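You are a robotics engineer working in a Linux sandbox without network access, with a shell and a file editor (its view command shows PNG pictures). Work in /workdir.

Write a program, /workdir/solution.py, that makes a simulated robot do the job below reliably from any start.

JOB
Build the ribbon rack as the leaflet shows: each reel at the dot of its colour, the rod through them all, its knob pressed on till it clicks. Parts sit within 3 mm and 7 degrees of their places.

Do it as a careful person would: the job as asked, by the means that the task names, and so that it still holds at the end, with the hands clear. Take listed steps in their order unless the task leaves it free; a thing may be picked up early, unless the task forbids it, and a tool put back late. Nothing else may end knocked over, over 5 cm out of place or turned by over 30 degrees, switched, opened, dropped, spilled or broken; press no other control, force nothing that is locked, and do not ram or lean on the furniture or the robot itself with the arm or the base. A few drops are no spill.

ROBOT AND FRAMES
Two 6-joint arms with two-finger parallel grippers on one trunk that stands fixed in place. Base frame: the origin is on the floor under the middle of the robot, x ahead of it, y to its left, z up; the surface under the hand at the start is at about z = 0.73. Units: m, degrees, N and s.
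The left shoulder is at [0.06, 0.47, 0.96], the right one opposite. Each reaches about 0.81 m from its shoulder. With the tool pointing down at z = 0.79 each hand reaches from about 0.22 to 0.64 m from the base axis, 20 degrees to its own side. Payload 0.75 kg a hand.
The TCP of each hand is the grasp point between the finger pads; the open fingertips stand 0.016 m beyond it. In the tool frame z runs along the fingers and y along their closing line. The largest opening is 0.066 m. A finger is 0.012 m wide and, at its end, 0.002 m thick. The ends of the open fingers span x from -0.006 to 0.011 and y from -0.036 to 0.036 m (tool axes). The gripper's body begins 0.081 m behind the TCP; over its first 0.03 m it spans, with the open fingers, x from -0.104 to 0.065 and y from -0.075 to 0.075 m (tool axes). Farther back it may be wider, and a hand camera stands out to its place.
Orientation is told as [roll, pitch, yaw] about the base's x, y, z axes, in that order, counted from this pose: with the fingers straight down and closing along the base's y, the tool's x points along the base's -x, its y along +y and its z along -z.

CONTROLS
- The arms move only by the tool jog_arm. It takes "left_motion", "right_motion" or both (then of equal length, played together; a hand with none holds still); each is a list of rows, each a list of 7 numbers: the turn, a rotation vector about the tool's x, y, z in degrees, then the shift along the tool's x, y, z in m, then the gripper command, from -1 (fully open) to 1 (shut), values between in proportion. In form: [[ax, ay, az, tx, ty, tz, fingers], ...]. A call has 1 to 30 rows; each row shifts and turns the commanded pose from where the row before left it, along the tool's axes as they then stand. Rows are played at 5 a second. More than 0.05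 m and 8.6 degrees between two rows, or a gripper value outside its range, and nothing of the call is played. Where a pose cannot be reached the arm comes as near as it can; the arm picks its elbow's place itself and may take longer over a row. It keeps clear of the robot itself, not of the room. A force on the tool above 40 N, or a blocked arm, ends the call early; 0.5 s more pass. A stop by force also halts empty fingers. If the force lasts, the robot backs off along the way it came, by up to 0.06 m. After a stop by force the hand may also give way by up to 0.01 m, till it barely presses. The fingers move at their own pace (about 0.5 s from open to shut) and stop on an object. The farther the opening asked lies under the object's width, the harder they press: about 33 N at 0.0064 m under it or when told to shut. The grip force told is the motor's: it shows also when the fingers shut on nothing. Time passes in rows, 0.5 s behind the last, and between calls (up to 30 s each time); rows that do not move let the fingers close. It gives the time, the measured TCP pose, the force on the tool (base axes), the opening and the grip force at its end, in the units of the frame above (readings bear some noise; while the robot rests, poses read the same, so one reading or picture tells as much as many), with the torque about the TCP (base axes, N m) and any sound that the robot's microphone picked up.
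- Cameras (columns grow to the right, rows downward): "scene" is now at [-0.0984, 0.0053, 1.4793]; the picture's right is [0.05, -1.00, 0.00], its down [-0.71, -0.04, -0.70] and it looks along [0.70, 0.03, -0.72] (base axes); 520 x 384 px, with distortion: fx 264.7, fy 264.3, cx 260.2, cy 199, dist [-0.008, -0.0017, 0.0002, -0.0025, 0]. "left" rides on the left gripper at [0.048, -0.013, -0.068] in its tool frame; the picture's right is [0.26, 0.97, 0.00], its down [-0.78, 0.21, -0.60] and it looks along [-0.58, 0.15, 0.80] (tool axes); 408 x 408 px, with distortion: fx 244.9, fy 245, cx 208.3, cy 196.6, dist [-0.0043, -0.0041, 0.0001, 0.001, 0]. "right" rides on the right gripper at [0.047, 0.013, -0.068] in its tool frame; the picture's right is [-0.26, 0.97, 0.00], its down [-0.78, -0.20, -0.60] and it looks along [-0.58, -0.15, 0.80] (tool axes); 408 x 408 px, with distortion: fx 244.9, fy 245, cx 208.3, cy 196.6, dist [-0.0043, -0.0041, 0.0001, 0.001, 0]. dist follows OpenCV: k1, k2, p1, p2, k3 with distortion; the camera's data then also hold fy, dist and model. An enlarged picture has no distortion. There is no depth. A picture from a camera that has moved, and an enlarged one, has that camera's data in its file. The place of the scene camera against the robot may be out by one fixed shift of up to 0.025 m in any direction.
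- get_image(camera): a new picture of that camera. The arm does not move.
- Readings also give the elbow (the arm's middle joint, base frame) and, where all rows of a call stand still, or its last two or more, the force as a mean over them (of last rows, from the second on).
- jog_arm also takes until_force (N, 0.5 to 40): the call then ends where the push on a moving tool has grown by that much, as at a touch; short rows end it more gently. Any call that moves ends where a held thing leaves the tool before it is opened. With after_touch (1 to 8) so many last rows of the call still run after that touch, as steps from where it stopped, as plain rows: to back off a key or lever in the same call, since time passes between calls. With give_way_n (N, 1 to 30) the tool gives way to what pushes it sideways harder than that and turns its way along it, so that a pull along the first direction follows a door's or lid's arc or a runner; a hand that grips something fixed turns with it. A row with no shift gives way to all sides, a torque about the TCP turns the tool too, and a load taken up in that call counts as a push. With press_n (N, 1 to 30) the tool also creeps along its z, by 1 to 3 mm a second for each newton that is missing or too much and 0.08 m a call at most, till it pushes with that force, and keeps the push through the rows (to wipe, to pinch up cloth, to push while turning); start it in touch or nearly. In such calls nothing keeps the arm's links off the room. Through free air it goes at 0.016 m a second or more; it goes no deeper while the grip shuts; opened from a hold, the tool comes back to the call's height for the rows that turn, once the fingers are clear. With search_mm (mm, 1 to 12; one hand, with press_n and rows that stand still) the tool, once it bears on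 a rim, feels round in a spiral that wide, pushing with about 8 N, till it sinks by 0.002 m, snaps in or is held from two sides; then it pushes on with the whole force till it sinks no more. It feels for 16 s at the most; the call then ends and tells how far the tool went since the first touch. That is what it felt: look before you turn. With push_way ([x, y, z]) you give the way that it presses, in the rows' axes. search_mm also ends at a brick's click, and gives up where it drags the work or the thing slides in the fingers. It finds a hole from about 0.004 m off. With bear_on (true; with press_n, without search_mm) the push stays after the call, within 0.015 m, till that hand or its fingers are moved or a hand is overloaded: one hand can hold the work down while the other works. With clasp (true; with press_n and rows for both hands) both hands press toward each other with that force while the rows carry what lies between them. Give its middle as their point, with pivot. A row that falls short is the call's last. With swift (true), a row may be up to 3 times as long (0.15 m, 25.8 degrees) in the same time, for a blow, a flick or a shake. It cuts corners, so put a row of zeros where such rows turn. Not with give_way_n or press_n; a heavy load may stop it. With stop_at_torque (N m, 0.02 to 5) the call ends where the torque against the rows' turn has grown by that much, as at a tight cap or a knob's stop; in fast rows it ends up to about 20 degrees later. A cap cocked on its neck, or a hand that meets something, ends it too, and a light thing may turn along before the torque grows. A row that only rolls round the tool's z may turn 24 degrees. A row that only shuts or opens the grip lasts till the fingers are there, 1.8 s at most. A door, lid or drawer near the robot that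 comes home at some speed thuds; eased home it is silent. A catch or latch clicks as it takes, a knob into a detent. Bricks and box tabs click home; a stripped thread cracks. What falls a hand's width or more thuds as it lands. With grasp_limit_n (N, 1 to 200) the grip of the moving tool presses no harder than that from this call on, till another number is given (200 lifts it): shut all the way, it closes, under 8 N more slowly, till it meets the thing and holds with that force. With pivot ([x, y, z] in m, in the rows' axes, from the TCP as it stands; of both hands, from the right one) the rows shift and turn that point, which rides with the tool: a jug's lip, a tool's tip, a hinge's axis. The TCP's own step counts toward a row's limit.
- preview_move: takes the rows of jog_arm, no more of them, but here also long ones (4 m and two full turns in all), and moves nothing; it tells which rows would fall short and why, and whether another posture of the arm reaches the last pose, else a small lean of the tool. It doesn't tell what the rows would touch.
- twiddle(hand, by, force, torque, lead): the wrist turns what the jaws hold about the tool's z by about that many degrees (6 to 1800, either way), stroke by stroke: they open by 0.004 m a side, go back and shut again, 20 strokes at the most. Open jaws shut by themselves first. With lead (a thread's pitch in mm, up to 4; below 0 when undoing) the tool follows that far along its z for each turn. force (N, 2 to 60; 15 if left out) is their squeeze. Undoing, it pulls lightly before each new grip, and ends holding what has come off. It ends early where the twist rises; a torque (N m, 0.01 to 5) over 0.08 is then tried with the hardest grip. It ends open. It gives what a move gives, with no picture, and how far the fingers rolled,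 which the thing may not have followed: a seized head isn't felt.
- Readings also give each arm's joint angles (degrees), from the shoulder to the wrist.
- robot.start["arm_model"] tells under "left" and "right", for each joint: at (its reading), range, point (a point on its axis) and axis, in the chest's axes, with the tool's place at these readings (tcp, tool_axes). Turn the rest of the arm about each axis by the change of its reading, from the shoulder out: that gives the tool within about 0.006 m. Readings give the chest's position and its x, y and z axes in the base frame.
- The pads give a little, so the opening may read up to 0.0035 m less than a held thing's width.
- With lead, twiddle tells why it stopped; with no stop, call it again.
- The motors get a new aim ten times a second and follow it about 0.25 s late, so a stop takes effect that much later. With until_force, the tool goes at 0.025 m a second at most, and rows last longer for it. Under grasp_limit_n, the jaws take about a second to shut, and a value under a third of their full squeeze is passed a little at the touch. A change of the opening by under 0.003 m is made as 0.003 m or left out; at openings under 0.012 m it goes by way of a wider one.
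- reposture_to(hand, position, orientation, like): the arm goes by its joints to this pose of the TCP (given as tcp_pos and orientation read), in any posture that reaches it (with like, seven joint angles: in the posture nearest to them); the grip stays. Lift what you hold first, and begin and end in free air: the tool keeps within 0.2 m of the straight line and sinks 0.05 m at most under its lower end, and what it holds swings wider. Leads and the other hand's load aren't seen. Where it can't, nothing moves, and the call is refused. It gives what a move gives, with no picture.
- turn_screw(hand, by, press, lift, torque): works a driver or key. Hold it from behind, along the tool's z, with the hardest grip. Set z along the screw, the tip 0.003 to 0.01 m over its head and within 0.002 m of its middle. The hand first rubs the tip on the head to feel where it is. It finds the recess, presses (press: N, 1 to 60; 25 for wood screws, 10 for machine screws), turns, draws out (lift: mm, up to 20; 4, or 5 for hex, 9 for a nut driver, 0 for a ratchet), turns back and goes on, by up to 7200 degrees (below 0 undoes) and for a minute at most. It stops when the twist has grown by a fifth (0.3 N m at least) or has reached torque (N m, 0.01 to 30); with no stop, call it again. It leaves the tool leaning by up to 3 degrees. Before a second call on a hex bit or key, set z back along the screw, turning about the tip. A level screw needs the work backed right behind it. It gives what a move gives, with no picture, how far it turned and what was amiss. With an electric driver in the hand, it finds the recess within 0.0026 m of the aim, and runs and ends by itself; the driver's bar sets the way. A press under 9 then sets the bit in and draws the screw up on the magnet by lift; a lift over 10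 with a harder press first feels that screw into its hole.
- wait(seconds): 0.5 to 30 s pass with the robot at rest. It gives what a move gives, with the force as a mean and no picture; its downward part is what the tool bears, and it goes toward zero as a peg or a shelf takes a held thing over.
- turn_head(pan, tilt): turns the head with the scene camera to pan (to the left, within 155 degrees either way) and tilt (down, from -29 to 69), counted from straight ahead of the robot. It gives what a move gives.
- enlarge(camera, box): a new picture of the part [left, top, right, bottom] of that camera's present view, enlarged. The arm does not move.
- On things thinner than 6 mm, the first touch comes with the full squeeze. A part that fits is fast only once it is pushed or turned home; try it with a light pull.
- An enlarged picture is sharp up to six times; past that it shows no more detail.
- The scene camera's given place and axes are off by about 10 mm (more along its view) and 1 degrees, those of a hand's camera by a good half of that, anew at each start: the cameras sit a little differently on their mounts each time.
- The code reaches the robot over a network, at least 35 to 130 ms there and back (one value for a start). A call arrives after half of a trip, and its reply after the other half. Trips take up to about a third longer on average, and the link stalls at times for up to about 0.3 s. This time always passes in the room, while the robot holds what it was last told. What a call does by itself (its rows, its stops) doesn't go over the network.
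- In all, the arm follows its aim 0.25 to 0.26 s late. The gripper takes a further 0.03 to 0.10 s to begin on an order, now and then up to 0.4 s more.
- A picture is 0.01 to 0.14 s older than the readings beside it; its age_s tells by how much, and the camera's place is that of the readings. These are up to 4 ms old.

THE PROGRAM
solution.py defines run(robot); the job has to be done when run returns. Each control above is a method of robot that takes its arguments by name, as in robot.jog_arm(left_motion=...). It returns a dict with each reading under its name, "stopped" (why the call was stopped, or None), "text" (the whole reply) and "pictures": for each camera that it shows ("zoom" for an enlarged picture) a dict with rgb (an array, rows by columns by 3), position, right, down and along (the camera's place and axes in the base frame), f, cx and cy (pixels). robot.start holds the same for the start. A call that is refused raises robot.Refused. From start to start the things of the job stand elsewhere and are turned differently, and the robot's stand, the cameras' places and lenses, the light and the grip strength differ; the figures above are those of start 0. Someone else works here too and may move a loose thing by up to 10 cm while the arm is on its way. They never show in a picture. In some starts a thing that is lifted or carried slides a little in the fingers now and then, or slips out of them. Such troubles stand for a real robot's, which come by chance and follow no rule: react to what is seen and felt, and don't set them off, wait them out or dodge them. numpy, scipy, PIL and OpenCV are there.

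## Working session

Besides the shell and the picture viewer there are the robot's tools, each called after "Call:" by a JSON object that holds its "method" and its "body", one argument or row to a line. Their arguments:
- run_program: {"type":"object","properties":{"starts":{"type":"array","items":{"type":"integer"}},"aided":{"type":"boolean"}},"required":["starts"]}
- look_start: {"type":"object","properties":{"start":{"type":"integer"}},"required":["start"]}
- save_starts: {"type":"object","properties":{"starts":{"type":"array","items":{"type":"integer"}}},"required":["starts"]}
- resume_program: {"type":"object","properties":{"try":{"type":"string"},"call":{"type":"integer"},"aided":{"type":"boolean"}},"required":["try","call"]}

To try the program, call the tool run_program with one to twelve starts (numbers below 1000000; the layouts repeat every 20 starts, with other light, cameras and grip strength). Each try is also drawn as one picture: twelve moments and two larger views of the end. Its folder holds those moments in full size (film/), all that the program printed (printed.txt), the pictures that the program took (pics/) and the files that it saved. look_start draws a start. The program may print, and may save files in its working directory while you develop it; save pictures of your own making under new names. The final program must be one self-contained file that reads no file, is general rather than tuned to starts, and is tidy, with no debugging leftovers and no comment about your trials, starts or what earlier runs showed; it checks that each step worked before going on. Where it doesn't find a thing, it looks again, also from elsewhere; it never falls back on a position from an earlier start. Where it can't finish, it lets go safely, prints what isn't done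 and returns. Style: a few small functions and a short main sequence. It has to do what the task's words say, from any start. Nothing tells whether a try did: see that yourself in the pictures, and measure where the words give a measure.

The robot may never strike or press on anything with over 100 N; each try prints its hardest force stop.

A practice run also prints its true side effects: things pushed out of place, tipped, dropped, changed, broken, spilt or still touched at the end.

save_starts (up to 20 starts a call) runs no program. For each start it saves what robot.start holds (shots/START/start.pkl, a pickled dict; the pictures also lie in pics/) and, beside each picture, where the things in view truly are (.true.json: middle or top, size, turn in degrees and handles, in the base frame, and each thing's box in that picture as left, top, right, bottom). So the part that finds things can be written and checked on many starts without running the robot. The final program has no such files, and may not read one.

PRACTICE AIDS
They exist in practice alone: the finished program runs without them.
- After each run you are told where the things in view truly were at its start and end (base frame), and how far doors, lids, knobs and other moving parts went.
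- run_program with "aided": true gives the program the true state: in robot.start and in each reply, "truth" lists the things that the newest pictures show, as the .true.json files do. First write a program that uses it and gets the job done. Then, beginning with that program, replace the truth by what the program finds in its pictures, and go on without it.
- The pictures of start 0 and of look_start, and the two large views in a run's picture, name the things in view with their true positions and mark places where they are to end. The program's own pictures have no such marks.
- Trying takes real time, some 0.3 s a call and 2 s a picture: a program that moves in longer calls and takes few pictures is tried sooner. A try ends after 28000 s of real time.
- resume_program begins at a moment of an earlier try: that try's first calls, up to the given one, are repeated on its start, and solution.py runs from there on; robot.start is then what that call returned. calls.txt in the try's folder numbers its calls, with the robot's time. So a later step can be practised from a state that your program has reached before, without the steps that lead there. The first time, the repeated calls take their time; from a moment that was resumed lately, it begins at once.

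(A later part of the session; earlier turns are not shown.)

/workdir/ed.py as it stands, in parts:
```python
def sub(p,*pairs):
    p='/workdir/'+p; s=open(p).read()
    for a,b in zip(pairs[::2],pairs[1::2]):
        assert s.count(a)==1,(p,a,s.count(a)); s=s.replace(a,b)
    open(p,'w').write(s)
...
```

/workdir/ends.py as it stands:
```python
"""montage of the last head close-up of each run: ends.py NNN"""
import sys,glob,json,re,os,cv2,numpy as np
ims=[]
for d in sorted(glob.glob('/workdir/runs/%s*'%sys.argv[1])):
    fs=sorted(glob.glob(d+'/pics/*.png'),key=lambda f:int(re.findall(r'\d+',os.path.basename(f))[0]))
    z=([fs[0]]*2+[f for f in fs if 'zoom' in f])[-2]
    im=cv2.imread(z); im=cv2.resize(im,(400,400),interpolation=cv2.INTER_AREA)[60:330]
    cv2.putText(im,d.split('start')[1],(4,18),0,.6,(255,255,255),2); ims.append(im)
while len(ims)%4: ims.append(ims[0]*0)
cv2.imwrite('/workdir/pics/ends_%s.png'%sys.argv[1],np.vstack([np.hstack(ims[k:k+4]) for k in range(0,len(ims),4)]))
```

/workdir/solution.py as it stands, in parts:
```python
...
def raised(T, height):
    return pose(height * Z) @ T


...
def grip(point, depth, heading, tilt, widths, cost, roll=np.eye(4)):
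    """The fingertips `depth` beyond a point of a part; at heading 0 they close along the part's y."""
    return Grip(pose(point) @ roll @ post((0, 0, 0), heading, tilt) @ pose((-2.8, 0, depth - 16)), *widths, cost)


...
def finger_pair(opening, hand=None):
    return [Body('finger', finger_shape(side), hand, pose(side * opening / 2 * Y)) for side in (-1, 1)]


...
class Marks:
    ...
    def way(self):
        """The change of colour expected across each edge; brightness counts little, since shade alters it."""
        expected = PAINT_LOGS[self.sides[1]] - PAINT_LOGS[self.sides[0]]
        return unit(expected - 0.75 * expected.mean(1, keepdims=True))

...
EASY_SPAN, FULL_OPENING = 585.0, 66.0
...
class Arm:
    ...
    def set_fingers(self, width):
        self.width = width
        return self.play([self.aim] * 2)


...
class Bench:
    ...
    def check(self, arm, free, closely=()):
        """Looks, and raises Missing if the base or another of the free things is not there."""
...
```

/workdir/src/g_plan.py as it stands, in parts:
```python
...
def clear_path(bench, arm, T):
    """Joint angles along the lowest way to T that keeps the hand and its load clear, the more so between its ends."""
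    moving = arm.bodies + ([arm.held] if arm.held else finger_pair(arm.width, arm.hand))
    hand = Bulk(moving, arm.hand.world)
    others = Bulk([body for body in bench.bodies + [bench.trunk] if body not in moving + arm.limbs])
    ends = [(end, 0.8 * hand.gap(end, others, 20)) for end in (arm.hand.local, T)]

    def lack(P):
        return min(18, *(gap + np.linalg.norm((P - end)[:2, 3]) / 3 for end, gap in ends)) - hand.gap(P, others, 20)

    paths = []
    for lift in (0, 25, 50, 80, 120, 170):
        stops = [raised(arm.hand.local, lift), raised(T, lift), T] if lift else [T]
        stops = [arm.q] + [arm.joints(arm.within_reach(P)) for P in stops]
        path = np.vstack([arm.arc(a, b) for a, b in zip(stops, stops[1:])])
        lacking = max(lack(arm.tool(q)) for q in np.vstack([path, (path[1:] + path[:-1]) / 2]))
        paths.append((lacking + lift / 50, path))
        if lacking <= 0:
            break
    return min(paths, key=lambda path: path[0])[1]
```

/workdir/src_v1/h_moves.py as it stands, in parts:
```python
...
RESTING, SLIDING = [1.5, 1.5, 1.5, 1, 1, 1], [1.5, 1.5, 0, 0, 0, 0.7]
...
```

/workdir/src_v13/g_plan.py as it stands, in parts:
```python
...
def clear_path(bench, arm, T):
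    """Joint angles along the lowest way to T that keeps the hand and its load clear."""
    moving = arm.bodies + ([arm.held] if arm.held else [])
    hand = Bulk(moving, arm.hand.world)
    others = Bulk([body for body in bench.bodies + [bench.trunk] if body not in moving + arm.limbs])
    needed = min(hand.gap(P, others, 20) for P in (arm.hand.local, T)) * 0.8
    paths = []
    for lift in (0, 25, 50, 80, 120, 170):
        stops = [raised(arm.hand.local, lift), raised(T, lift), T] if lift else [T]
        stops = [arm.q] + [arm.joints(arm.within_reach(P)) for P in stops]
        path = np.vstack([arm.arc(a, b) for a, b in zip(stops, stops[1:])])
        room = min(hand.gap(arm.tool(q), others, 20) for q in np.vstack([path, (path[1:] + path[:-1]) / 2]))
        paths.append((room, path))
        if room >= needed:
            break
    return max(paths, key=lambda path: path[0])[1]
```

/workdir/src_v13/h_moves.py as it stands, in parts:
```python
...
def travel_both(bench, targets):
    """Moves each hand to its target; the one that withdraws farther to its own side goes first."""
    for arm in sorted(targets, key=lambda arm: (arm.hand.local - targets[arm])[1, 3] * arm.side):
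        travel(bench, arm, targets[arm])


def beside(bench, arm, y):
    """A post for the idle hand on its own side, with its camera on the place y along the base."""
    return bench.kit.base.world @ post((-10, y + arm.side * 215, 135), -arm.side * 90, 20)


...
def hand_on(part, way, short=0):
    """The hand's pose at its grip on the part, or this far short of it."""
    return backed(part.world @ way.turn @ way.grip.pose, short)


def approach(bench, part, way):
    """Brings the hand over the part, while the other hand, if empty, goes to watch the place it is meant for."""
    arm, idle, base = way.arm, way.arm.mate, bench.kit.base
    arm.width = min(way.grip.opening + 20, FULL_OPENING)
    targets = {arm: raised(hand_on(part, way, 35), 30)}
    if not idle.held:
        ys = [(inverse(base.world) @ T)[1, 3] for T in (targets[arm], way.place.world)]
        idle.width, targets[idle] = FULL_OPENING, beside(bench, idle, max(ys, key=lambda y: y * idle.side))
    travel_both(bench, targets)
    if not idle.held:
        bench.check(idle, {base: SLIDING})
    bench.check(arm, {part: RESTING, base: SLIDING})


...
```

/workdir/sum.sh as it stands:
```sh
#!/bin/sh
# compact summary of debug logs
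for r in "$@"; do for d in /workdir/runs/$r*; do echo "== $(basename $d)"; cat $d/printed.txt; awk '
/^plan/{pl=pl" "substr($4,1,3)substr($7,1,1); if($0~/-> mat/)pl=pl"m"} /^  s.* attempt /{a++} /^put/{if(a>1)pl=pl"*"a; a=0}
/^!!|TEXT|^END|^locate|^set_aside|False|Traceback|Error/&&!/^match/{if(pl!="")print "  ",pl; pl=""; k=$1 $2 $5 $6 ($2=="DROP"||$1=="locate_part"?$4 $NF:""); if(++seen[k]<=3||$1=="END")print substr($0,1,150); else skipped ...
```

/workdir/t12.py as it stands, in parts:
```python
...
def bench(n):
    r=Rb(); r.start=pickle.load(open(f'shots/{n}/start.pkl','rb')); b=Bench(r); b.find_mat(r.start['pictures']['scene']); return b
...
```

```bash
cd /workdir; python3 - <<'E'
from ed import *
sub('src/g_plan.py',"([arm.held] if arm.held else finger_pair(arm.width, arm.hand))","([arm.held] if arm.held else [])")
sub('src/h_moves.py',"""    arm.width = min(way.grip.opening + 20, FULL_OPENING)
    targets = {arm: raised(hand_on(part, way, 35), 30)}
""","""    width = min(way.grip.opening + 20, FULL_OPENING)
    arm.width, targets = min(arm.width, width), {arm: raised(hand_on(part, way, 35), 30)}
""","""        idle.width, targets[idle] = FULL_OPENING, beside(bench, idle, max(ys, key=lambda y: y * idle.side))
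    travel_both(bench, targets)
    if not idle.held:
        bench.check(idle, {base: SLIDING})
""","""        targets[idle] = beside(bench, idle, max(ys, key=lambda y: y * idle.side))
    travel_both(bench, targets)
    if not idle.held:
        idle.set_fingers(FULL_OPENING)
        bench.check(idle, {base: SLIDING})
    arm.set_fingers(width)
""")
E
grep -n "\.width\b\|set_fingers" src/*.py | cut -c1-150; sed -n '/^def approach/,/^def straddle/p' src/h_moves.py; ./d.sh
```

```text
src/e_arm.py:90:        self.width, self.setbacks = FULL_OPENING, []
src/e_arm.py:158:        return [[*map(float, np.r_[s[3:], s[:3] / 1000]), 1 - 2 * float(self.width) / FULL_OPENING] for s in steps]
src/e_arm.py:238:    def set_fingers(self, width):
src/e_arm.py:239:        self.width = width
src/h_moves.py:32:        arm.width = 0 if arm.held else max(arm.width, 20)
src/h_moves.py:35:        arm.width = 0 if arm.held else FULL_OPENING
src/h_moves.py:52:    arm.width, targets = min(arm.width, width), {arm: raised(hand_on(part, way, 35), 30)}
src/h_moves.py:58:        idle.set_fingers(FULL_OPENING)
src/h_moves.py:60:    arm.set_fingers(width)
src/h_moves.py:68:    arm.width = max(widths, key=lambda width: round(hand_bulks(width)[0].gap(hand_on(part, way), others, 4)))
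src/h_moves.py:89:    way.arm.set_fingers(0)
src/h_moves.py:106:    arm.set_fingers(arm.way.grip.opening)
src/h_moves.py:326:            way.arm.set_fingers(0)
src/h_moves.py:332:            way.arm.set_fingers(40)
src/z_main.py:12:            arm.set_fingers(width)
def approach(bench, part, way):
    """Brings the hand over the part, while the other hand, if empty, goes to watch the place it is meant for."""
    arm, idle, base = way.arm, way.arm.mate, bench.kit.base
    width = min(way.grip.opening + 20, FULL_OPENING)
    arm.width, targets = min(arm.width, width), {arm: raised(hand_on(part, way, 35), 30)}
    if not idle.held:
        ys = [(inverse(base.world) @ T)[1, 3] for T in (targets[arm], way.place.world)]
        targets[idle] = beside(bench, idle, max(ys, key=lambda y: y * idle.side))
    travel_both(bench, targets)
    if not idle.held:
        idle.set_fingers(FULL_OPENING)
        bench.check(idle, {base: SLIDING})
    arm.set_fingers(width)
    bench.check(arm, {part: RESTING, base: SLIDING})


def straddle(bench, part, way):
```

Call:
{"method": "run_program", "body": {
  "starts": [544,545,546,547,548,549,550,551,552,559,561,563]
}}

```text
start 544: the program ran to its end; ended at 1257 s after 907 calls; force stops 0; side effects: none; picture: runs/076_start544/film.png
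truly, at the start (base frame, m): ribbon rack base middle [0.443, 0.024, 0.759], turned -99.0 degrees; rack end middle [0.31, -0.247, 0.766], turned -90.0 degrees; rack end middle [0.309, -0.337, 0.766], turned -90.0 degrees; rack divider middle [0.475, -0.198, 0.766], turned -90.0 degrees; rack divider middle [0.475, -0.246, 0.766], turned -90.0 degrees; rack divider middle [0.475, -0.294, 0.766], turned -90.0 degrees; rack divider middle [0.474, -0.342, 0.766], turned -90.0 degrees; rack divider middle [0.474, -0.39, 0.766], turned -90.0 degrees; ribbon reel middle [0.342, 0.308, 0.767], turned 0.0 degrees; ribbon reel middle [0.467, 0.232, 0.767], turned 0.0 degrees; ribbon reel middle [0.343, 0.383, 0.767], turned 0.0 degrees; ribbon reel middle [0.468, 0.382, 0.767], turned 0.0 degrees; ribbon reel middle [0.342, 0.233, 0.767], turned 0.0 degrees; ribbon reel middle [0.467, 0.307, 0.767], turned 0.0 degrees; reel rod middle [0.33, 0.002, 0.755], turned 180.0 degrees; guide rail middle [0.283, 0.003, 0.75], turned -90.0 degrees
truly, at the end (base frame, m): ribbon rack base middle [0.433, 0.014, 0.759], turned -92.0 degrees; rack end middle [0.438, 0.116, 0.786], turned 88.0 degrees; rack end middle [0.429, -0.088, 0.786], turned 88.0 degrees; rack divider middle [0.436, 0.082, 0.786], turned -92.0 degrees; rack divider middle [0.435, 0.049, 0.786], turned -92.0 degrees; rack divider middle [0.433, 0.015, 0.786], turned -92.0 degrees; rack divider middle [0.432, -0.02, 0.786], turned -92.0 degrees; rack divider middle [0.431, -0.053, 0.786], turned -92.0 degrees; ribbon reel middle [0.438, 0.099, 0.799], turned 178.0 degrees; ribbon reel middle [0.436, 0.065, 0.799], turned -2.0 degrees; ribbon reel middle [0.435, 0.031, 0.799], turned 178.0 degrees; ribbon reel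 middle [0.432, -0.003, 0.799], turned -2.0 degrees; ribbon reel middle [0.432, -0.036, 0.799], turned 178.0 degrees; ribbon reel middle [0.431, -0.07, 0.799], turned -2.0 degrees; reel rod middle [0.433, 0.012, 0.798], turned 178.0 degrees; guide rail middle [0.484, 0.013, 0.787], turned -92.0 degrees

start 545: the program ran to its end; ended at 1288 s after 991 calls; force stops 0; side effects: none; picture: runs/076_start545/film.png
truly, at the start (base frame, m): ribbon rack base middle [0.524, 0.048, 0.759], turned -94.0 degrees; rack end middle [0.361, -0.269, 0.766], turned -88.0 degrees; rack end middle [0.364, -0.359, 0.766], turned -88.0 degrees; rack divider middle [0.524, -0.213, 0.766], turned -88.0 degrees; rack divider middle [0.525, -0.261, 0.766], turned -88.0 degrees; rack divider middle [0.527, -0.309, 0.766], turned -88.0 degrees; rack divider middle [0.529, -0.357, 0.766], turned -88.0 degrees; rack divider middle [0.531, -0.405, 0.766], turned -88.0 degrees; ribbon reel middle [0.37, 0.287, 0.767], turned 2.0 degrees; ribbon reel middle [0.497, 0.217, 0.767], turned 2.0 degrees; ribbon reel middle [0.367, 0.362, 0.767], turned 2.0 degrees; ribbon reel middle [0.492, 0.367, 0.767], turned 2.0 degrees; ribbon reel middle [0.372, 0.212, 0.767], turned 2.0 degrees; ribbon reel middle [0.495, 0.292, 0.767], turned 2.0 degrees; reel rod middle [0.371, -0.019, 0.755], turned -178.0 degrees; guide rail middle [0.324, -0.02, 0.75], turned -88.0 degrees
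truly, at the end (base frame, m): ribbon rack base middle [0.484, 0.005, 0.759], turned -88.0 degrees; rack end middle [0.48, 0.107, 0.786], turned -88.0 degrees; rack end middle [0.488, -0.097, 0.786], turned -88.0 degrees; rack divider middle [0.482, 0.073, 0.786], turned -88.0 degrees; rack divider middle [0.483, 0.039, 0.786], turned -88.0 degrees; rack divider middle [0.484, 0.005, 0.786], turned -88.0 degrees; rack divider middle [0.485, -0.029, 0.786], turned -88.0 degrees; rack divider middle [0.486, -0.063, 0.786], turned -88.0 degrees; ribbon reel middle [0.481, 0.089, 0.799], turned -178.0 degrees; ribbon reel middle [0.482, 0.055, 0.799], turned 2.0 degrees; ribbon reel middle [0.484, 0.022, 0.799], turned -178.0 degrees; ribbon reel middle [0.483, -0.013, 0.799], turned 2.0 degrees; ribbon reel middle [0.486, -0.047, 0.799], turned 2.0 degrees; ribbon reel middle [0.486, -0.078, 0.799], turned 2.0 degrees; reel rod middle [0.484, 0.004, 0.798], turned -178.0 degrees; guide rail middle [0.533, 0.006, 0.787], turned -88.0 degrees

start 546: the program ran to its end; ended at 1309 s after 1010 calls; force stops 0; side effects: none; picture: runs/076_start546/film.png
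truly, at the start (base frame, m): ribbon rack base middle [0.488, -0.016, 0.759], turned -87.0 degrees; rack end middle [0.351, -0.306, 0.766], turned -91.0 degrees; rack end middle [0.349, -0.396, 0.766], turned -91.0 degrees; rack divider middle [0.517, -0.259, 0.766], turned -91.0 degrees; rack divider middle [0.516, -0.307, 0.766], turned -91.0 degrees; rack divider middle [0.515, -0.355, 0.766], turned -91.0 degrees; rack divider middle [0.514, -0.403, 0.766], turned -91.0 degrees; rack divider middle [0.513, -0.451, 0.766], turned -91.0 degrees; ribbon reel middle [0.39, 0.249, 0.767], turned -1.0 degrees; ribbon reel middle [0.513, 0.172, 0.767], turned -1.0 degrees; ribbon reel middle [0.391, 0.324, 0.767], turned -1.0 degrees; ribbon reel middle [0.516, 0.322, 0.767], turned -1.0 degrees; ribbon reel middle [0.388, 0.174, 0.767], turned -1.0 degrees; ribbon reel middle [0.515, 0.247, 0.767], turned -1.0 degrees; reel rod middle [0.374, -0.057, 0.755], turned 179.0 degrees; guide rail middle [0.327, -0.055, 0.75], turned -91.0 degrees
truly, at the end (base frame, m): ribbon rack base middle [0.479, -0.047, 0.759], turned -90.0 degrees; rack end middle [0.479, 0.056, 0.786], turned 90.0 degrees; rack end middle [0.479, -0.148, 0.786], turned -90.0 degrees; rack divider middle [0.479, 0.022, 0.786], turned -90.0 degrees; rack divider middle [0.479, -0.013, 0.786], turned -90.0 degrees; rack divider middle [0.479, -0.047, 0.786], turned -90.0 degrees; rack divider middle [0.479, -0.081, 0.786], turned -90.0 degrees; rack divider middle [0.479, -0.115, 0.786], turned -91.0 degrees; ribbon reel middle [0.478, 0.037, 0.799], turned 0.0 degrees; ribbon reel middle [0.479, 0.005, 0.799], turned 0.0 degrees; ribbon reel middle [0.478, -0.029, 0.799], turned 0.0 degrees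; ribbon reel middle [0.48, -0.063, 0.799], turned 0.0 degrees; ribbon reel middle [0.479, -0.099, 0.799], turned -3.0 degrees; ribbon reel middle [0.478, -0.131, 0.799], turned 0.0 degrees; reel rod middle [0.479, -0.048, 0.798], turned 179.0 degrees; guide rail middle [0.529, -0.046, 0.787], turned -90.0 degrees

start 547: the program ran to its end; ended at 1130 s after 937 calls; force stops 0; side effects: none; picture: runs/076_start547/film.png
truly, at the start (base frame, m): ribbon rack base middle [0.479, -0.061, 0.759], turned -90.0 degrees; rack end middle [0.353, -0.31, 0.766], turned -90.0 degrees; rack end middle [0.353, -0.4, 0.766], turned -90.0 degrees; rack divider middle [0.518, -0.261, 0.766], turned -90.0 degrees; rack divider middle [0.518, -0.309, 0.766], turned -90.0 degrees; rack divider middle [0.518, -0.357, 0.766], turned -90.0 degrees; rack divider middle [0.518, -0.405, 0.766], turned -90.0 degrees; rack divider middle [0.518, -0.453, 0.766], turned -90.0 degrees; ribbon reel middle [0.384, 0.245, 0.767], turned 0.0 degrees; ribbon reel middle [0.508, 0.169, 0.767], turned 0.0 degrees; ribbon reel middle [0.384, 0.32, 0.767], turned 0.0 degrees; ribbon reel middle [0.509, 0.319, 0.767], turned 0.0 degrees; ribbon reel middle [0.383, 0.17, 0.767], turned 0.0 degrees; ribbon reel middle [0.509, 0.244, 0.767], turned 0.0 degrees; reel rod middle [0.373, -0.061, 0.755], turned 180.0 degrees; guide rail middle [0.326, -0.06, 0.75], turned -90.0 degrees
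truly, at the end (base frame, m): ribbon rack base middle [0.479, -0.061, 0.759], turned -90.0 degrees; rack end middle [0.479, 0.042, 0.786], turned -90.0 degrees; rack end middle [0.479, -0.162, 0.786], turned -90.0 degrees; rack divider middle [0.479, 0.007, 0.786], turned -90.0 degrees; rack divider middle [0.479, -0.026, 0.786], turned -90.0 degrees; rack divider middle [0.479, -0.061, 0.786], turned -90.0 degrees; rack divider middle [0.479, -0.095, 0.786], turned -90.0 degrees; rack divider middle [0.479, -0.129, 0.786], turned -90.0 degrees; ribbon reel middle [0.478, 0.025, 0.799], turned 0.0 degrees; ribbon reel middle [0.478, -0.01, 0.799], turned 0.0 degrees; ribbon reel middle [0.478, -0.044, 0.799], turned 0.0 degrees; ribbon reel middle [0.479, -0.079, 0.799], turned -2.0 degrees; ribbon reel middle [0.478, -0.112, 0.799], turned -1.0 degrees; ribbon reel middle [0.478, -0.144, 0.799], turned 0.0 degrees; reel rod middle [0.479, -0.062, 0.798], turned -180.0 degrees; guide rail middle [0.529, -0.06, 0.787], turned -90.0 degrees

start 548: the program ran to its end; ended at 1406 s after 1062 calls; force stops 0; side effects: none; picture: runs/076_start548/film.png
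truly, at the start (base frame, m): ribbon rack base middle [0.53, -0.01, 0.759], turned -90.0 degrees; rack end middle [0.405, -0.26, 0.766], turned -90.0 degrees; rack end middle [0.405, -0.35, 0.766], turned -90.0 degrees; rack divider middle [0.57, -0.21, 0.766], turned -90.0 degrees; rack divider middle [0.57, -0.258, 0.766], turned -90.0 degrees; rack divider middle [0.57, -0.306, 0.766], turned -90.0 degrees; rack divider middle [0.57, -0.354, 0.766], turned -90.0 degrees; rack divider middle [0.57, -0.402, 0.766], turned -90.0 degrees; ribbon reel middle [0.434, 0.295, 0.767], turned 0.0 degrees; ribbon reel middle [0.559, 0.22, 0.767], turned 0.0 degrees; ribbon reel middle [0.434, 0.37, 0.767], turned 0.0 degrees; ribbon reel middle [0.559, 0.37, 0.767], turned 0.0 degrees; ribbon reel middle [0.434, 0.22, 0.767], turned 0.0 degrees; ribbon reel middle [0.559, 0.295, 0.767], turned 0.0 degrees; reel rod middle [0.424, -0.011, 0.755], turned -180.0 degrees; guide rail middle [0.377, -0.01, 0.75], turned -90.0 degrees
truly, at the end (base frame, m): ribbon rack base middle [0.526, -0.007, 0.759], turned -90.0 degrees; rack end middle [0.527, 0.095, 0.786], turned -90.0 degrees; rack end middle [0.526, -0.109, 0.786], turned -89.0 degrees; rack divider middle [0.527, 0.061, 0.786], turned -90.0 degrees; rack divider middle [0.527, 0.027, 0.786], turned -90.0 degrees; rack divider middle [0.527, -0.007, 0.786], turned -90.0 degrees; rack divider middle [0.527, -0.041, 0.786], turned -90.0 degrees; rack divider middle [0.526, -0.075, 0.786], turned -90.0 degrees; ribbon reel middle [0.528, 0.077, 0.799], turned 0.0 degrees; ribbon reel middle [0.526, 0.043, 0.799], turned 0.0 degrees; ribbon reel middle [0.527, 0.009, 0.799], turned 0.0 degrees; ribbon reel middle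 [0.527, -0.025, 0.799], turned 0.0 degrees; ribbon reel middle [0.525, -0.058, 0.799], turned 0.0 degrees; ribbon reel middle [0.525, -0.09, 0.799], turned 180.0 degrees; reel rod middle [0.527, -0.009, 0.798], turned 180.0 degrees; guide rail middle [0.576, -0.006, 0.787], turned -91.0 degrees

start 549: the program ran to its end; ended at 1428 s after 1032 calls; force stops 0; side effects: none; picture: runs/076_start549/film.png
truly, at the start (base frame, m): ribbon rack base middle [0.542, 0.099, 0.759], turned -74.0 degrees; rack end middle [0.408, -0.196, 0.766], turned -88.0 degrees; rack end middle [0.411, -0.285, 0.766], turned -88.0 degrees; rack divider middle [0.572, -0.141, 0.766], turned -88.0 degrees; rack divider middle [0.573, -0.189, 0.766], turned -88.0 degrees; rack divider middle [0.574, -0.237, 0.766], turned -88.0 degrees; rack divider middle [0.576, -0.285, 0.766], turned -88.0 degrees; rack divider middle [0.577, -0.333, 0.766], turned -88.0 degrees; ribbon reel middle [0.421, 0.36, 0.767], turned 2.0 degrees; ribbon reel middle [0.548, 0.289, 0.767], turned 2.0 degrees; ribbon reel middle [0.419, 0.435, 0.767], turned 2.0 degrees; ribbon reel middle [0.544, 0.439, 0.767], turned 2.0 degrees; ribbon reel middle [0.424, 0.285, 0.767], turned 2.0 degrees; ribbon reel middle [0.546, 0.364, 0.767], turned 2.0 degrees; reel rod middle [0.42, 0.054, 0.755], turned -178.0 degrees; guide rail middle [0.373, 0.054, 0.75], turned -88.0 degrees
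truly, at the end (base frame, m): ribbon rack base middle [0.52, 0.072, 0.759], turned -86.0 degrees; rack end middle [0.513, 0.174, 0.786], turned -86.0 degrees; rack end middle [0.528, -0.03, 0.786], turned 94.0 degrees; rack divider middle [0.515, 0.14, 0.786], turned -86.0 degrees; rack divider middle [0.518, 0.106, 0.786], turned -86.0 degrees; rack divider middle [0.52, 0.072, 0.786], turned -86.0 degrees; rack divider middle [0.523, 0.038, 0.786], turned -86.0 degrees; rack divider middle [0.525, 0.004, 0.786], turned -86.0 degrees; ribbon reel middle [0.514, 0.156, 0.799], turned -176.0 degrees; ribbon reel middle [0.516, 0.123, 0.799], turned 4.0 degrees; ribbon reel middle [0.519, 0.088, 0.799], turned 4.0 degrees; ribbon reel middle [0.522, 0.055, 0.799], turned 4.0 degrees; ribbon reel middle [0.523, 0.019, 0.799], turned 4.0 degrees; ribbon reel middle [0.527, -0.013, 0.799], turned 4.0 degrees; reel rod middle [0.521, 0.07, 0.798], turned -176.0 degrees; guide rail middle [0.57, 0.075, 0.787], turned -86.0 degrees

start 550: the program ran to its end; ended at 1290 s after 925 calls; force stops 0; side effects: none; picture: runs/076_start550/film.png
truly, at the start (base frame, m): ribbon rack base middle [0.479, -0.012, 0.759], turned -89.0 degrees; rack end middle [0.358, -0.264, 0.766], turned -89.0 degrees; rack end middle [0.359, -0.354, 0.766], turned -89.0 degrees; rack divider middle [0.522, -0.212, 0.766], turned -89.0 degrees; rack divider middle [0.523, -0.26, 0.766], turned -89.0 degrees; rack divider middle [0.523, -0.308, 0.766], turned -89.0 degrees; rack divider middle [0.524, -0.356, 0.766], turned -89.0 degrees; rack divider middle [0.525, -0.404, 0.766], turned -89.0 degrees; ribbon reel middle [0.378, 0.291, 0.767], turned 1.0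 degrees; ribbon reel middle [0.504, 0.218, 0.767], turned 1.0 degrees; ribbon reel middle [0.377, 0.366, 0.767], turned 1.0 degrees; ribbon reel middle [0.502, 0.368, 0.767], turned 1.0 degrees; ribbon reel middle [0.379, 0.216, 0.767], turned 1.0 degrees; ribbon reel middle [0.503, 0.293, 0.767], turned 1.0 degrees; reel rod middle [0.373, -0.015, 0.755], turned -179.0 degrees; guide rail middle [0.326, -0.015, 0.75], turned -89.0 degrees
truly, at the end (base frame, m): ribbon rack base middle [0.478, -0.011, 0.759], turned -89.0 degrees; rack end middle [0.476, 0.09, 0.786], turned 91.0 degrees; rack end middle [0.48, -0.113, 0.786], turned 91.0 degrees; rack divider middle [0.477, 0.057, 0.786], turned -89.0 degrees; rack divider middle [0.478, 0.023, 0.786], turned -89.0 degrees; rack divider middle [0.478, -0.011, 0.786], turned -89.0 degrees; rack divider middle [0.479, -0.045, 0.786], turned -89.0 degrees; rack divider middle [0.48, -0.079, 0.786], turned -89.0 degrees; ribbon reel middle [0.477, 0.073, 0.799], turned -179.0 degrees; ribbon reel middle [0.478, 0.039, 0.799], turned 1.0 degrees; ribbon reel middle [0.479, 0.005, 0.799], turned 1.0 degrees; ribbon reel middle [0.479, -0.029, 0.799], turned 1.0 degrees; ribbon reel middle [0.478, -0.062, 0.799], turned 1.0 degrees; ribbon reel middle [0.481, -0.095, 0.799], turned 1.0 degrees; reel rod middle [0.478, -0.013, 0.798], turned -179.0 degrees; guide rail middle [0.528, -0.011, 0.787], turned -89.0 degrees

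start 551: the program ran to its end; ended at 1545 s after 1180 calls; force stops 0; side effects: none; picture: runs/076_start551/film.png
truly, at the start (base frame, m): ribbon rack base middle [0.531, -0.115, 0.759], turned -91.0 degrees; rack end middle [0.4, -0.362, 0.766], turned -91.0 degrees; rack end middle [0.398, -0.452, 0.766], turned -91.0 degrees; rack divider middle [0.566, -0.316, 0.766], turned -91.0 degrees; rack divider middle [0.565, -0.364, 0.766], turned -91.0 degrees; rack divider middle [0.564, -0.412, 0.766], turned -91.0 degrees; rack divider middle [0.562, -0.46, 0.766], turned -91.0 degrees; rack divider middle [0.561, -0.508, 0.766], turned -91.0 degrees; ribbon reel middle [0.442, 0.192, 0.767], turned -1.0 degrees; ribbon reel middle [0.565, 0.115, 0.767], turned -1.0 degrees; ribbon reel middle [0.444, 0.267, 0.767], turned -1.0 degrees; ribbon reel middle [0.569, 0.264, 0.767], turned -1.0 degrees; ribbon reel middle [0.44, 0.117, 0.767], turned -1.0 degrees; ribbon reel middle [0.567, 0.189, 0.767], turned -1.0 degrees; reel rod middle [0.425, -0.113, 0.755], turned 179.0 degrees; guide rail middle [0.378, -0.111, 0.75], turned -91.0 degrees
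truly, at the end (base frame, m): ribbon rack base middle [0.53, -0.115, 0.759], turned -91.0 degrees; rack end middle [0.532, -0.013, 0.786], turned -91.0 degrees; rack end middle [0.529, -0.216, 0.786], turned -91.0 degrees; rack divider middle [0.532, -0.047, 0.786], turned -91.0 degrees; rack divider middle [0.531, -0.081, 0.786], turned -91.0 degrees; rack divider middle [0.531, -0.114, 0.786], turned -91.0 degrees; rack divider middle [0.53, -0.149, 0.786], turned -91.0 degrees; rack divider middle [0.53, -0.183, 0.786], turned -91.0 degrees; ribbon reel middle [0.531, -0.031, 0.799], turned -1.0 degrees; ribbon reel middle [0.531, -0.063, 0.799], turned -1.0 degrees; ribbon reel middle [0.531, -0.099, 0.799], turned -1.0 degrees; ribbon reel middle [0.529, -0.131, 0.799], turned -1.0 degrees; ribbon reel middle [0.529, -0.165, 0.799], turned 177.0 degrees; ribbon reel middle [0.53, -0.198, 0.799], turned 179.0 degrees; reel rod middle [0.531, -0.116, 0.798], turned 179.0 degrees; guide rail middle [0.581, -0.115, 0.787], turned -91.0 degrees

start 552: the program ran to its end; ended at 1482 s after 1063 calls; force stops 0; side effects: none; picture: runs/076_start552/film.png
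truly, at the start (base frame, m): ribbon rack base middle [0.504, 0.026, 0.759], turned -103.0 degrees; rack end middle [0.339, -0.226, 0.766], turned -91.0 degrees; rack end middle [0.338, -0.316, 0.766], turned -91.0 degrees; rack divider middle [0.505, -0.179, 0.766], turned -91.0 degrees; rack divider middle [0.505, -0.227, 0.766], turned -91.0 degrees; rack divider middle [0.504, -0.275, 0.766], turned -91.0 degrees; rack divider middle [0.503, -0.323, 0.766], turned -91.0 degrees; rack divider middle [0.502, -0.371, 0.766], turned -91.0 degrees; ribbon reel middle [0.378, 0.329, 0.767], turned -1.0 degrees; ribbon reel middle [0.501, 0.252, 0.767], turned -1.0 degrees; ribbon reel middle [0.379, 0.403, 0.767], turned -1.0 degrees; ribbon reel middle [0.504, 0.401, 0.767], turned -1.0 degrees; ribbon reel middle [0.376, 0.254, 0.767], turned -1.0 degrees; ribbon reel middle [0.503, 0.327, 0.767], turned -1.0 degrees; reel rod middle [0.362, 0.023, 0.755], turned 179.0 degrees; guide rail middle [0.316, 0.024, 0.75], turned -91.0 degrees
truly, at the end (base frame, m): ribbon rack base middle [0.467, 0.027, 0.759], turned -93.0 degrees; rack end middle [0.473, 0.129, 0.786], turned -93.0 degrees; rack end middle [0.462, -0.075, 0.786], turned 87.0 degrees; rack divider middle [0.471, 0.095, 0.786], turned -93.0 degrees; rack divider middle [0.469, 0.061, 0.786], turned -93.0 degrees; rack divider middle [0.468, 0.027, 0.786], turned -93.0 degrees; rack divider middle [0.466, -0.007, 0.786], turned -93.0 degrees; rack divider middle [0.464, -0.041, 0.786], turned -93.0 degrees; ribbon reel middle [0.472, 0.112, 0.799], turned 177.0 degrees; ribbon reel middle [0.469, 0.077, 0.799], turned -3.0 degrees; ribbon reel middle [0.467, 0.045, 0.799], turned 177.0 degrees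; ribbon reel middle [0.465, 0.011, 0.799], turned -3.0 degrees; ribbon reel middle [0.464, -0.024, 0.799], turned -3.0 degrees; ribbon reel middle [0.462, -0.057, 0.799], turned -3.0 degrees; reel rod middle [0.468, 0.026, 0.798], turned 177.0 degrees; guide rail middle [0.518, 0.024, 0.787], turned -93.0 degrees

start 559: the program ran to its end; ended at 1532 s after 1090 calls; force stops 0; side effects: none; picture: runs/076_start559/film.png
truly, at the start (base frame, m): ribbon rack base middle [0.549, 0.09, 0.759], turned 102.0 degrees; rack end middle [0.409, -0.195, 0.766], turned -89.0 degrees; rack end middle [0.41, -0.285, 0.766], turned -89.0 degrees; rack divider middle [0.573, -0.143, 0.766], turned -89.0 degrees; rack divider middle [0.574, -0.191, 0.766], turned -89.0 degrees; rack divider middle [0.574, -0.239, 0.766], turned -89.0 degrees; rack divider middle [0.575, -0.287, 0.766], turned -89.0 degrees; rack divider middle [0.575, -0.335, 0.766], turned -89.0 degrees; ribbon reel middle [0.431, 0.36, 0.767], turned 1.0 degrees; ribbon reel middle [0.557, 0.287, 0.767], turned 1.0 degrees; ribbon reel middle [0.43, 0.435, 0.767], turned 1.0 degrees; ribbon reel middle [0.555, 0.437, 0.767], turned 1.0 degrees; ribbon reel middle [0.432, 0.285, 0.767], turned 1.0 degrees; ribbon reel middle [0.556, 0.362, 0.767], turned 1.0 degrees; reel rod middle [0.424, 0.054, 0.755], turned -179.0 degrees; guide rail middle [0.377, 0.054, 0.75], turned -89.0 degrees
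truly, at the end (base frame, m): ribbon rack base middle [0.529, 0.074, 0.759], turned 95.0 degrees; rack end middle [0.521, 0.176, 0.786], turned -86.0 degrees; rack end middle [0.537, -0.028, 0.786], turned 95.0 degrees; rack divider middle [0.524, 0.142, 0.786], turned -86.0 degrees; rack divider middle [0.527, 0.108, 0.786], turned -86.0 degrees; rack divider middle [0.529, 0.074, 0.786], turned -86.0 degrees; rack divider middle [0.532, 0.04, 0.786], turned -86.0 degrees; rack divider middle [0.534, 0.006, 0.786], turned -86.0 degrees; ribbon reel middle [0.535, -0.012, 0.799], turned 5.0 degrees; ribbon reel middle [0.534, 0.021, 0.799], turned 5.0 degrees; ribbon reel middle [0.53, 0.057, 0.799], turned 5.0 degrees; ribbon reel middle [0.529, 0.09, 0.799], turned 5.0 degrees; ribbon reel middle [0.526, 0.124, 0.799], turned 5.0 degrees; ribbon reel middle [0.522, 0.158, 0.799], turned 5.0 degrees; reel rod middle [0.529, 0.076, 0.798], turned -176.0 degrees; guide rail middle [0.579, 0.078, 0.787], turned -86.0 degrees

start 561: the program ran to its end; ended at 1457 s after 1030 calls; force stops 0; side effects: none; picture: runs/076_start561/film.png
truly, at the start (base frame, m): ribbon rack base middle [0.501, 0.017, 0.759], turned 76.0 degrees; rack end middle [0.346, -0.265, 0.766], turned -90.0 degrees; rack end middle [0.346, -0.355, 0.766], turned -90.0 degrees; rack divider middle [0.51, -0.214, 0.766], turned -90.0 degrees; rack divider middle [0.511, -0.262, 0.766], turned -90.0 degrees; rack divider middle [0.511, -0.31, 0.766], turned -90.0 degrees; rack divider middle [0.511, -0.358, 0.766], turned -90.0 degrees; rack divider middle [0.511, -0.406, 0.766], turned -90.0 degrees; ribbon reel middle [0.373, 0.29, 0.767], turned 0.0 degrees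; ribbon reel middle [0.498, 0.216, 0.767], turned 0.0 degrees; ribbon reel middle [0.373, 0.365, 0.767], turned 0.0 degrees; ribbon reel middle [0.498, 0.366, 0.767], turned 0.0 degrees; ribbon reel middle [0.373, 0.215, 0.767], turned 0.0 degrees; ribbon reel middle [0.498, 0.291, 0.767], turned 0.0 degrees; reel rod middle [0.364, -0.016, 0.755], turned -180.0 degrees; guide rail middle [0.317, -0.015, 0.75], turned -90.0 degrees
truly, at the end (base frame, m): ribbon rack base middle [0.463, -0.008, 0.759], turned 90.0 degrees; rack end middle [0.463, 0.094, 0.786], turned -89.0 degrees; rack end middle [0.463, -0.11, 0.786], turned -89.0 degrees; rack divider middle [0.463, 0.06, 0.786], turned -90.0 degrees; rack divider middle [0.463, 0.026, 0.786], turned -90.0 degrees; rack divider middle [0.463, -0.008, 0.786], turned -90.0 degrees; rack divider middle [0.463, -0.042, 0.786], turned -90.0 degrees; rack divider middle [0.463, -0.076, 0.786], turned -90.0 degrees; ribbon reel middle [0.462, -0.093, 0.799], turned 0.0 degrees; ribbon reel middle [0.462, -0.06, 0.799], turned 0.0 degrees; ribbon reel middle [0.463, -0.026, 0.799], turned -180.0 degrees; ribbon reel middle [0.463, 0.009, 0.799], turned 0.0 degrees; ribbon reel middle [0.464, 0.041, 0.799], turned 0.0 degrees; ribbon reel middle [0.463, 0.077, 0.799], turned 0.0 degrees; reel rod middle [0.462, -0.007, 0.798], turned 180.0 degrees; guide rail middle [0.512, -0.007, 0.787], turned -90.0 degrees

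start 563: the program ran to its end; ended at 1610 s after 1194 calls; force stops 0; side effects: none; picture: runs/076_start563/film.png
truly, at the start (base frame, m): ribbon rack base middle [0.547, -0.148, 0.759], turned 88.0 degrees; rack end middle [0.392, -0.369, 0.766], turned -90.0 degrees; rack end middle [0.392, -0.459, 0.766], turned -90.0 degrees; rack divider middle [0.557, -0.319, 0.766], turned -90.0 degrees; rack divider middle [0.557, -0.367, 0.766], turned -90.0 degrees; rack divider middle [0.557, -0.415, 0.766], turned -90.0 degrees; rack divider middle [0.557, -0.463, 0.766], turned -90.0 degrees; rack divider middle [0.557, -0.511, 0.766], turned -90.0 degrees; ribbon reel middle [0.422, 0.186, 0.767], turned 0.0 degrees; ribbon reel middle [0.546, 0.111, 0.767], turned 0.0 degrees; ribbon reel middle [0.422, 0.261, 0.767], turned 0.0 degrees; ribbon reel middle [0.547, 0.261, 0.767], turned 0.0 degrees; ribbon reel middle [0.421, 0.111, 0.767], turned 0.0 degrees; ribbon reel middle [0.547, 0.186, 0.767], turned 0.0 degrees; reel rod middle [0.411, -0.12, 0.755], turned 180.0 degrees; guide rail middle [0.364, -0.119, 0.75], turned -90.0 degrees
truly, at the end (base frame, m): ribbon rack base middle [0.516, -0.134, 0.759], turned 89.0 degrees; rack end middle [0.518, -0.032, 0.786], turned -91.0 degrees; rack end middle [0.514, -0.236, 0.786], turned -91.0 degrees; rack divider middle [0.518, -0.066, 0.786], turned -91.0 degrees; rack divider middle [0.517, -0.1, 0.786], turned -92.0 degrees; rack divider middle [0.516, -0.134, 0.786], turned -91.0 degrees; rack divider middle [0.515, -0.168, 0.786], turned -91.0 degrees; rack divider middle [0.515, -0.202, 0.786], turned -91.0 degrees; ribbon reel middle [0.514, -0.219, 0.799], turned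 -1.0 degrees; ribbon reel middle [0.516, -0.183, 0.799], turned -1.0 degrees; ribbon reel middle [0.516, -0.15, 0.799], turned -1.0 degrees; ribbon reel middle [0.515, -0.117, 0.799], turned -1.0 degrees; ribbon reel middle [0.516, -0.082, 0.799], turned 178.0 degrees; ribbon reel middle [0.518, -0.049, 0.799], turned 179.0 degrees; reel rod middle [0.516, -0.133, 0.798], turned 179.0 degrees; guide rail middle [0.566, -0.134, 0.787], turned -91.0 degrees
```

```bash
cd /workdir && ./sum.sh 076 2>&1 | cut -c1-250 | head -80; grep -E '^!!|snap|TEXT' runs/076_*/log.txt | cut -c1-220 | head -60; for d in runs/076_*; do echo $d $(wc -c < $d/printed.txt); done
```

```text
== 076_start544
    endr endl endr divr divl divr divr divr divr reel reel reel reel reel reel rodr knol
   TEXT 752 left hand out of reach, approached as far as the arm can: row 2 (row 2: the arm would meet the robot's body; short by 0.004 m and 1.0 degr
   TEXT 755 left hand out of reach, approached as far as the arm can: row 1 (row 1: the arm would meet the robot's body; short by 0.006 m and 1.0 degr
   TEXT 756 left hand out of reach, approached as far as the arm can: row 1 (row 1: the arm would meet the robot's body; short by 0.01 m and 0.0 degre
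   TEXT 757 left hand out of reach, approached as far as the arm can: row 1 (row 1: the arm would meet the robot's body; short by 0.004 m and 0.0 degr
   TEXT 782 heard: snap
    rair rail
END c907 1964s
== 076_start545
    endr endl endr divr divl divr divr divr divr reel reel reel reel reel reel rodr knol
   TEXT 878 heard: snap
    rail rair
END c991 2094s
== 076_start546
    endr endl endr divr divr divr divr divr reel reer reel reer reel reel reel reel rodr knol
   TEXT 893 heard: snap | stopped in row 5 (left hand): the arm was blocked (hand on something outside); the commanded pose is now the measured one
    rair rair
END c1010 2123s
== 076_start547
    endr endr divr divr divr divr divr reel reer reel reer reel reel reel reel rodr knol
   TEXT 811 heard: snap
    rair rair
END c937 1835s
== 076_start548
    endr endl endr divr divl divr divl divr divr divr reel reer*2 reel reel reel reel reel rodr knol
   TEXT 931 stopped in row 2 (left hand): the arm was blocked (hand on something outside); the commanded pose is now the measured one
   TEXT 952 heard: snap | stopped in row 5 (left hand): the arm was blocked (hand on something outside); the commanded pose is now the measured one
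    rair rail
END c1062 2165s
== 076_start549
    endr endl endr*2 divr divl divr divl divr divl divr divr reel reel reel reel reel reel rodr knol
   TEXT 912 heard: snap | stopped in row 5 (right hand): the arm was blocked (hand on something outside); the commanded pose is now the measured one
    rail rail
END c1032 2177s
== 076_start550
    endr endl endr divr divl divr divr divr divr reel reel reel reel
   TEXT 498 stopped in row 1 (left hand): the held thing left the tool; the commanded pose is now the measured one
!! put c498 810s Missing reel
locate_part c511 841s reel mat [-40.3 382.1  28.0  -3.8 167.9   0.4] world middle [389.1 359.0 767.0]
    reel reel
   TEXT 568 stopped in row 4 (left hand): the held thing left the tool; the commanded pose is now the measured one
!! put c568 952s Missing reel
locate_part c581 988s reel mat [  85.2  251.6   17.6    3.3 -138.0 -111.8] world middle [515.1 229.0 756.6]
    reel reel rodr knol
   TEXT 803 heard: snap
    rair rair
END c925 1998s
== 076_start551
    endr endr divr divr divr divr divr reel reer reer reel reer reel reer reel*2 reel
!! put c734 1144s Missing reel
locate_part c747 1175s reel base [ -0.8  83.4  59.8   0.3 108.0   0.1] world middle [536.2 -26.3 798.8]
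    rodr*2 knol
!! put c905 1787s Missing knob
locate_part c920 1855s knob mat [ 52.1 152.1  11.1 -13.4  -0.6 178.7] world middle [537.2  42.1 750.1]
    knolm*2 knol
   TEXT 1051 heard: snap | stopped in row 5 (left hand): the arm was blocked (hand on something outside); the commanded pose is now the measured one
    rair rair
END c1180 2469s
== 076_start552
    endr endl*2 endr divr divl divr divl divr divr divr reel reel reel reel reel reel rodr knol
   TEXT 906 heard: snap | stopped in row 5 (left hand): the arm was blocked (hand on something outside); the commanded pose is now the measured one
    rail
   TEXT 940 heard: thud | stopped in row 9 (left hand): the held thing left the tool; the commanded pose is now the measured one
!! put c940 1917s Missing rail
locate_part c951 1987s rail mat [-78.1  -5.3   4.2  -2.6   0.1 178.7] world middle [335.2  11.6 743.2]
    rail rail
END c1063 2204s
== 076_start559
    endr endl endr divr divl divr divl divr divl divr divl divr reel reel reel reel reel reel rodlm rodl knolm knor
   TEXT 970 heard: snap
    rail rail
END c1090 2308s
== 076_start561
    endr endl endr divr divl divr divr divr divr reel reel reel reel reel reel rodrm rodl knolm knolm knor
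   TEXT 910 heard: snap
    rair rail
END c1030 2215s
== 076_start563
    endr endr divr
runs/076_start544/log.txt:   TEXT 752 left hand out of reach, approached as far as the arm can: row 2 (row 2: the arm would meet the robot's body; short by 0.004 m and 1.0 degrees)
runs/076_start544/log.txt:   TEXT 755 left hand out of reach, approached as far as the arm can: row 1 (row 1: the arm would meet the robot's body; short by 0.006 m and 1.0 degrees)
runs/076_start544/log.txt:   TEXT 756 left hand out of reach, approached as far as the arm can: row 1 (row 1: the arm would meet the robot's body; short by 0.01 m and 0.0 degrees)
runs/076_start544/log.txt:   TEXT 757 left hand out of reach, approached as far as the arm can: row 1 (row 1: the arm would meet the robot's body; short by 0.004 m and 0.0 degrees)
runs/076_start544/log.txt:   TEXT 782 heard: snap
runs/076_start544/log.txt:   both c782 [-0.4, 15.5, 0.9] [-1.1, -16.3, 1.2] snap None
runs/076_start545/log.txt:   TEXT 878 heard: snap
runs/076_start545/log.txt:   both c878 [0.3, 20.2, 0.7] [1.8, -20.2, 2.7] snap None
runs/076_start546/log.txt:   TEXT 893 heard: snap | stopped in row 5 (left hand): the arm was blocked (hand on something outside); the commanded pose is now the measured one
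runs/076_start546/log.txt:   both c893 [-0.9, -0.4, 0.6] [-0.1, -0.6, -1.0] snap stopped in row 5 (left hand): the arm was blocked (hand on something outside); the commanded pose is now the measured one
runs/076_start547/log.txt:   TEXT 811 heard: snap
runs/076_start547/log.txt:   both c811 [-0.5, 16.4, 2.0] [-0.9, -16.5, 0.1] snap None
runs/076_start548/log.txt:   TEXT 931 stopped in row 2 (left hand): the arm was blocked (hand on something outside); the commanded pose is now the measured one
runs/076_start548/log.txt:   TEXT 952 heard: snap | stopped in row 5 (left hand): the arm was blocked (hand on something outside); the commanded pose is now the measured one
runs/076_start548/log.txt:   both c952 [1.9, -0.2, 0.1] [0.4, -2.0, 0.8] snap stopped in row 5 (left hand): the arm was blocked (hand on something outside); the commanded pose is now the measured one
runs/076_start549/log.txt:   TEXT 912 heard: snap | stopped in row 5 (right hand): the arm was blocked (hand on something outside); the commanded pose is now the measured one
runs/076_start549/log.txt:   both c912 [0.9, -0.9, 0.2] [2.1, 0.5, -0.3] snap stopped in row 5 (right hand): the arm was blocked (hand on something outside); the commanded pose is now the measured one
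runs/076_start550/log.txt:   TEXT 498 stopped in row 1 (left hand): the held thing left the tool; the commanded pose is now the measured one
runs/076_start550/log.txt:!! put c498 810s Missing reel
runs/076_start550/log.txt:   TEXT 568 stopped in row 4 (left hand): the held thing left the tool; the commanded pose is now the measured one
runs/076_start550/log.txt:!! put c568 952s Missing reel
runs/076_start550/log.txt:   TEXT 803 heard: snap
runs/076_start550/log.txt:   both c803 [-1.4, 15.2, 2.9] [-1.1, -16.3, 1.0] snap None
runs/076_start551/log.txt:!! put c734 1144s Missing reel
runs/076_start551/log.txt:!! put c905 1787s Missing knob
runs/076_start551/log.txt:   TEXT 1051 heard: snap | stopped in row 5 (left hand): the arm was blocked (hand on something outside); the commanded pose is now the measured one
runs/076_start551/log.txt:   both c1051 [1.0, -1.2, -0.2] [0.0, 0.1, 0.7] snap stopped in row 5 (left hand): the arm was blocked (hand on something outside); the commanded pose is now the measured one
runs/076_start552/log.txt:   TEXT 906 heard: snap | stopped in row 5 (left hand): the arm was blocked (hand on something outside); the commanded pose is now the measured one
runs/076_start552/log.txt:   both c906 [-0.2, 0.2, 0.9] [-0.3, 0.0, 0.0] snap stopped in row 5 (left hand): the arm was blocked (hand on something outside); the commanded pose is now the measured one
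runs/076_start552/log.txt:   TEXT 940 heard: thud | stopped in row 9 (left hand): the held thing left the tool; the commanded pose is now the measured one
runs/076_start552/log.txt:!! put c940 1917s Missing rail
runs/076_start559/log.txt:   TEXT 970 heard: snap
runs/076_start559/log.txt:   both c970 [0.1, 14.8, 0.7] [0.2, -14.5, 0.8] snap None
runs/076_start561/log.txt:   TEXT 910 heard: snap
runs/076_start561/log.txt:   both c910 [-0.4, 0.5, -0.1] [-2.4, -1.0, 1.1] snap None
runs/076_start563/log.txt:   TEXT 169 stopped in row 21 (right hand): the held thing left the tool; the commanded pose is now the measured one
runs/076_start563/log.txt:!! put c169 279s Missing divider
runs/076_start563/log.txt:   TEXT 1072 heard: snap
runs/076_start563/log.txt:   both c1072 [2.1, 13.6, -0.7] [-1.7, -14.3, -0.7] snap None
runs/076_start544 0
runs/076_start545 0
runs/076_start546 0
runs/076_start547 0
runs/076_start548 0
runs/076_start549 0
runs/076_start550 0
runs/076_start551 0
runs/076_start552 0
runs/076_start559 0
runs/076_start561 0
runs/076_start563 0
```

```bash
cd /workdir && python3 ends.py 076 && ls -la pics/ends_076.png
```

```text
-rw-r--r-- 1 agent agent 1933962 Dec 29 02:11 pics/ends_076.png
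```

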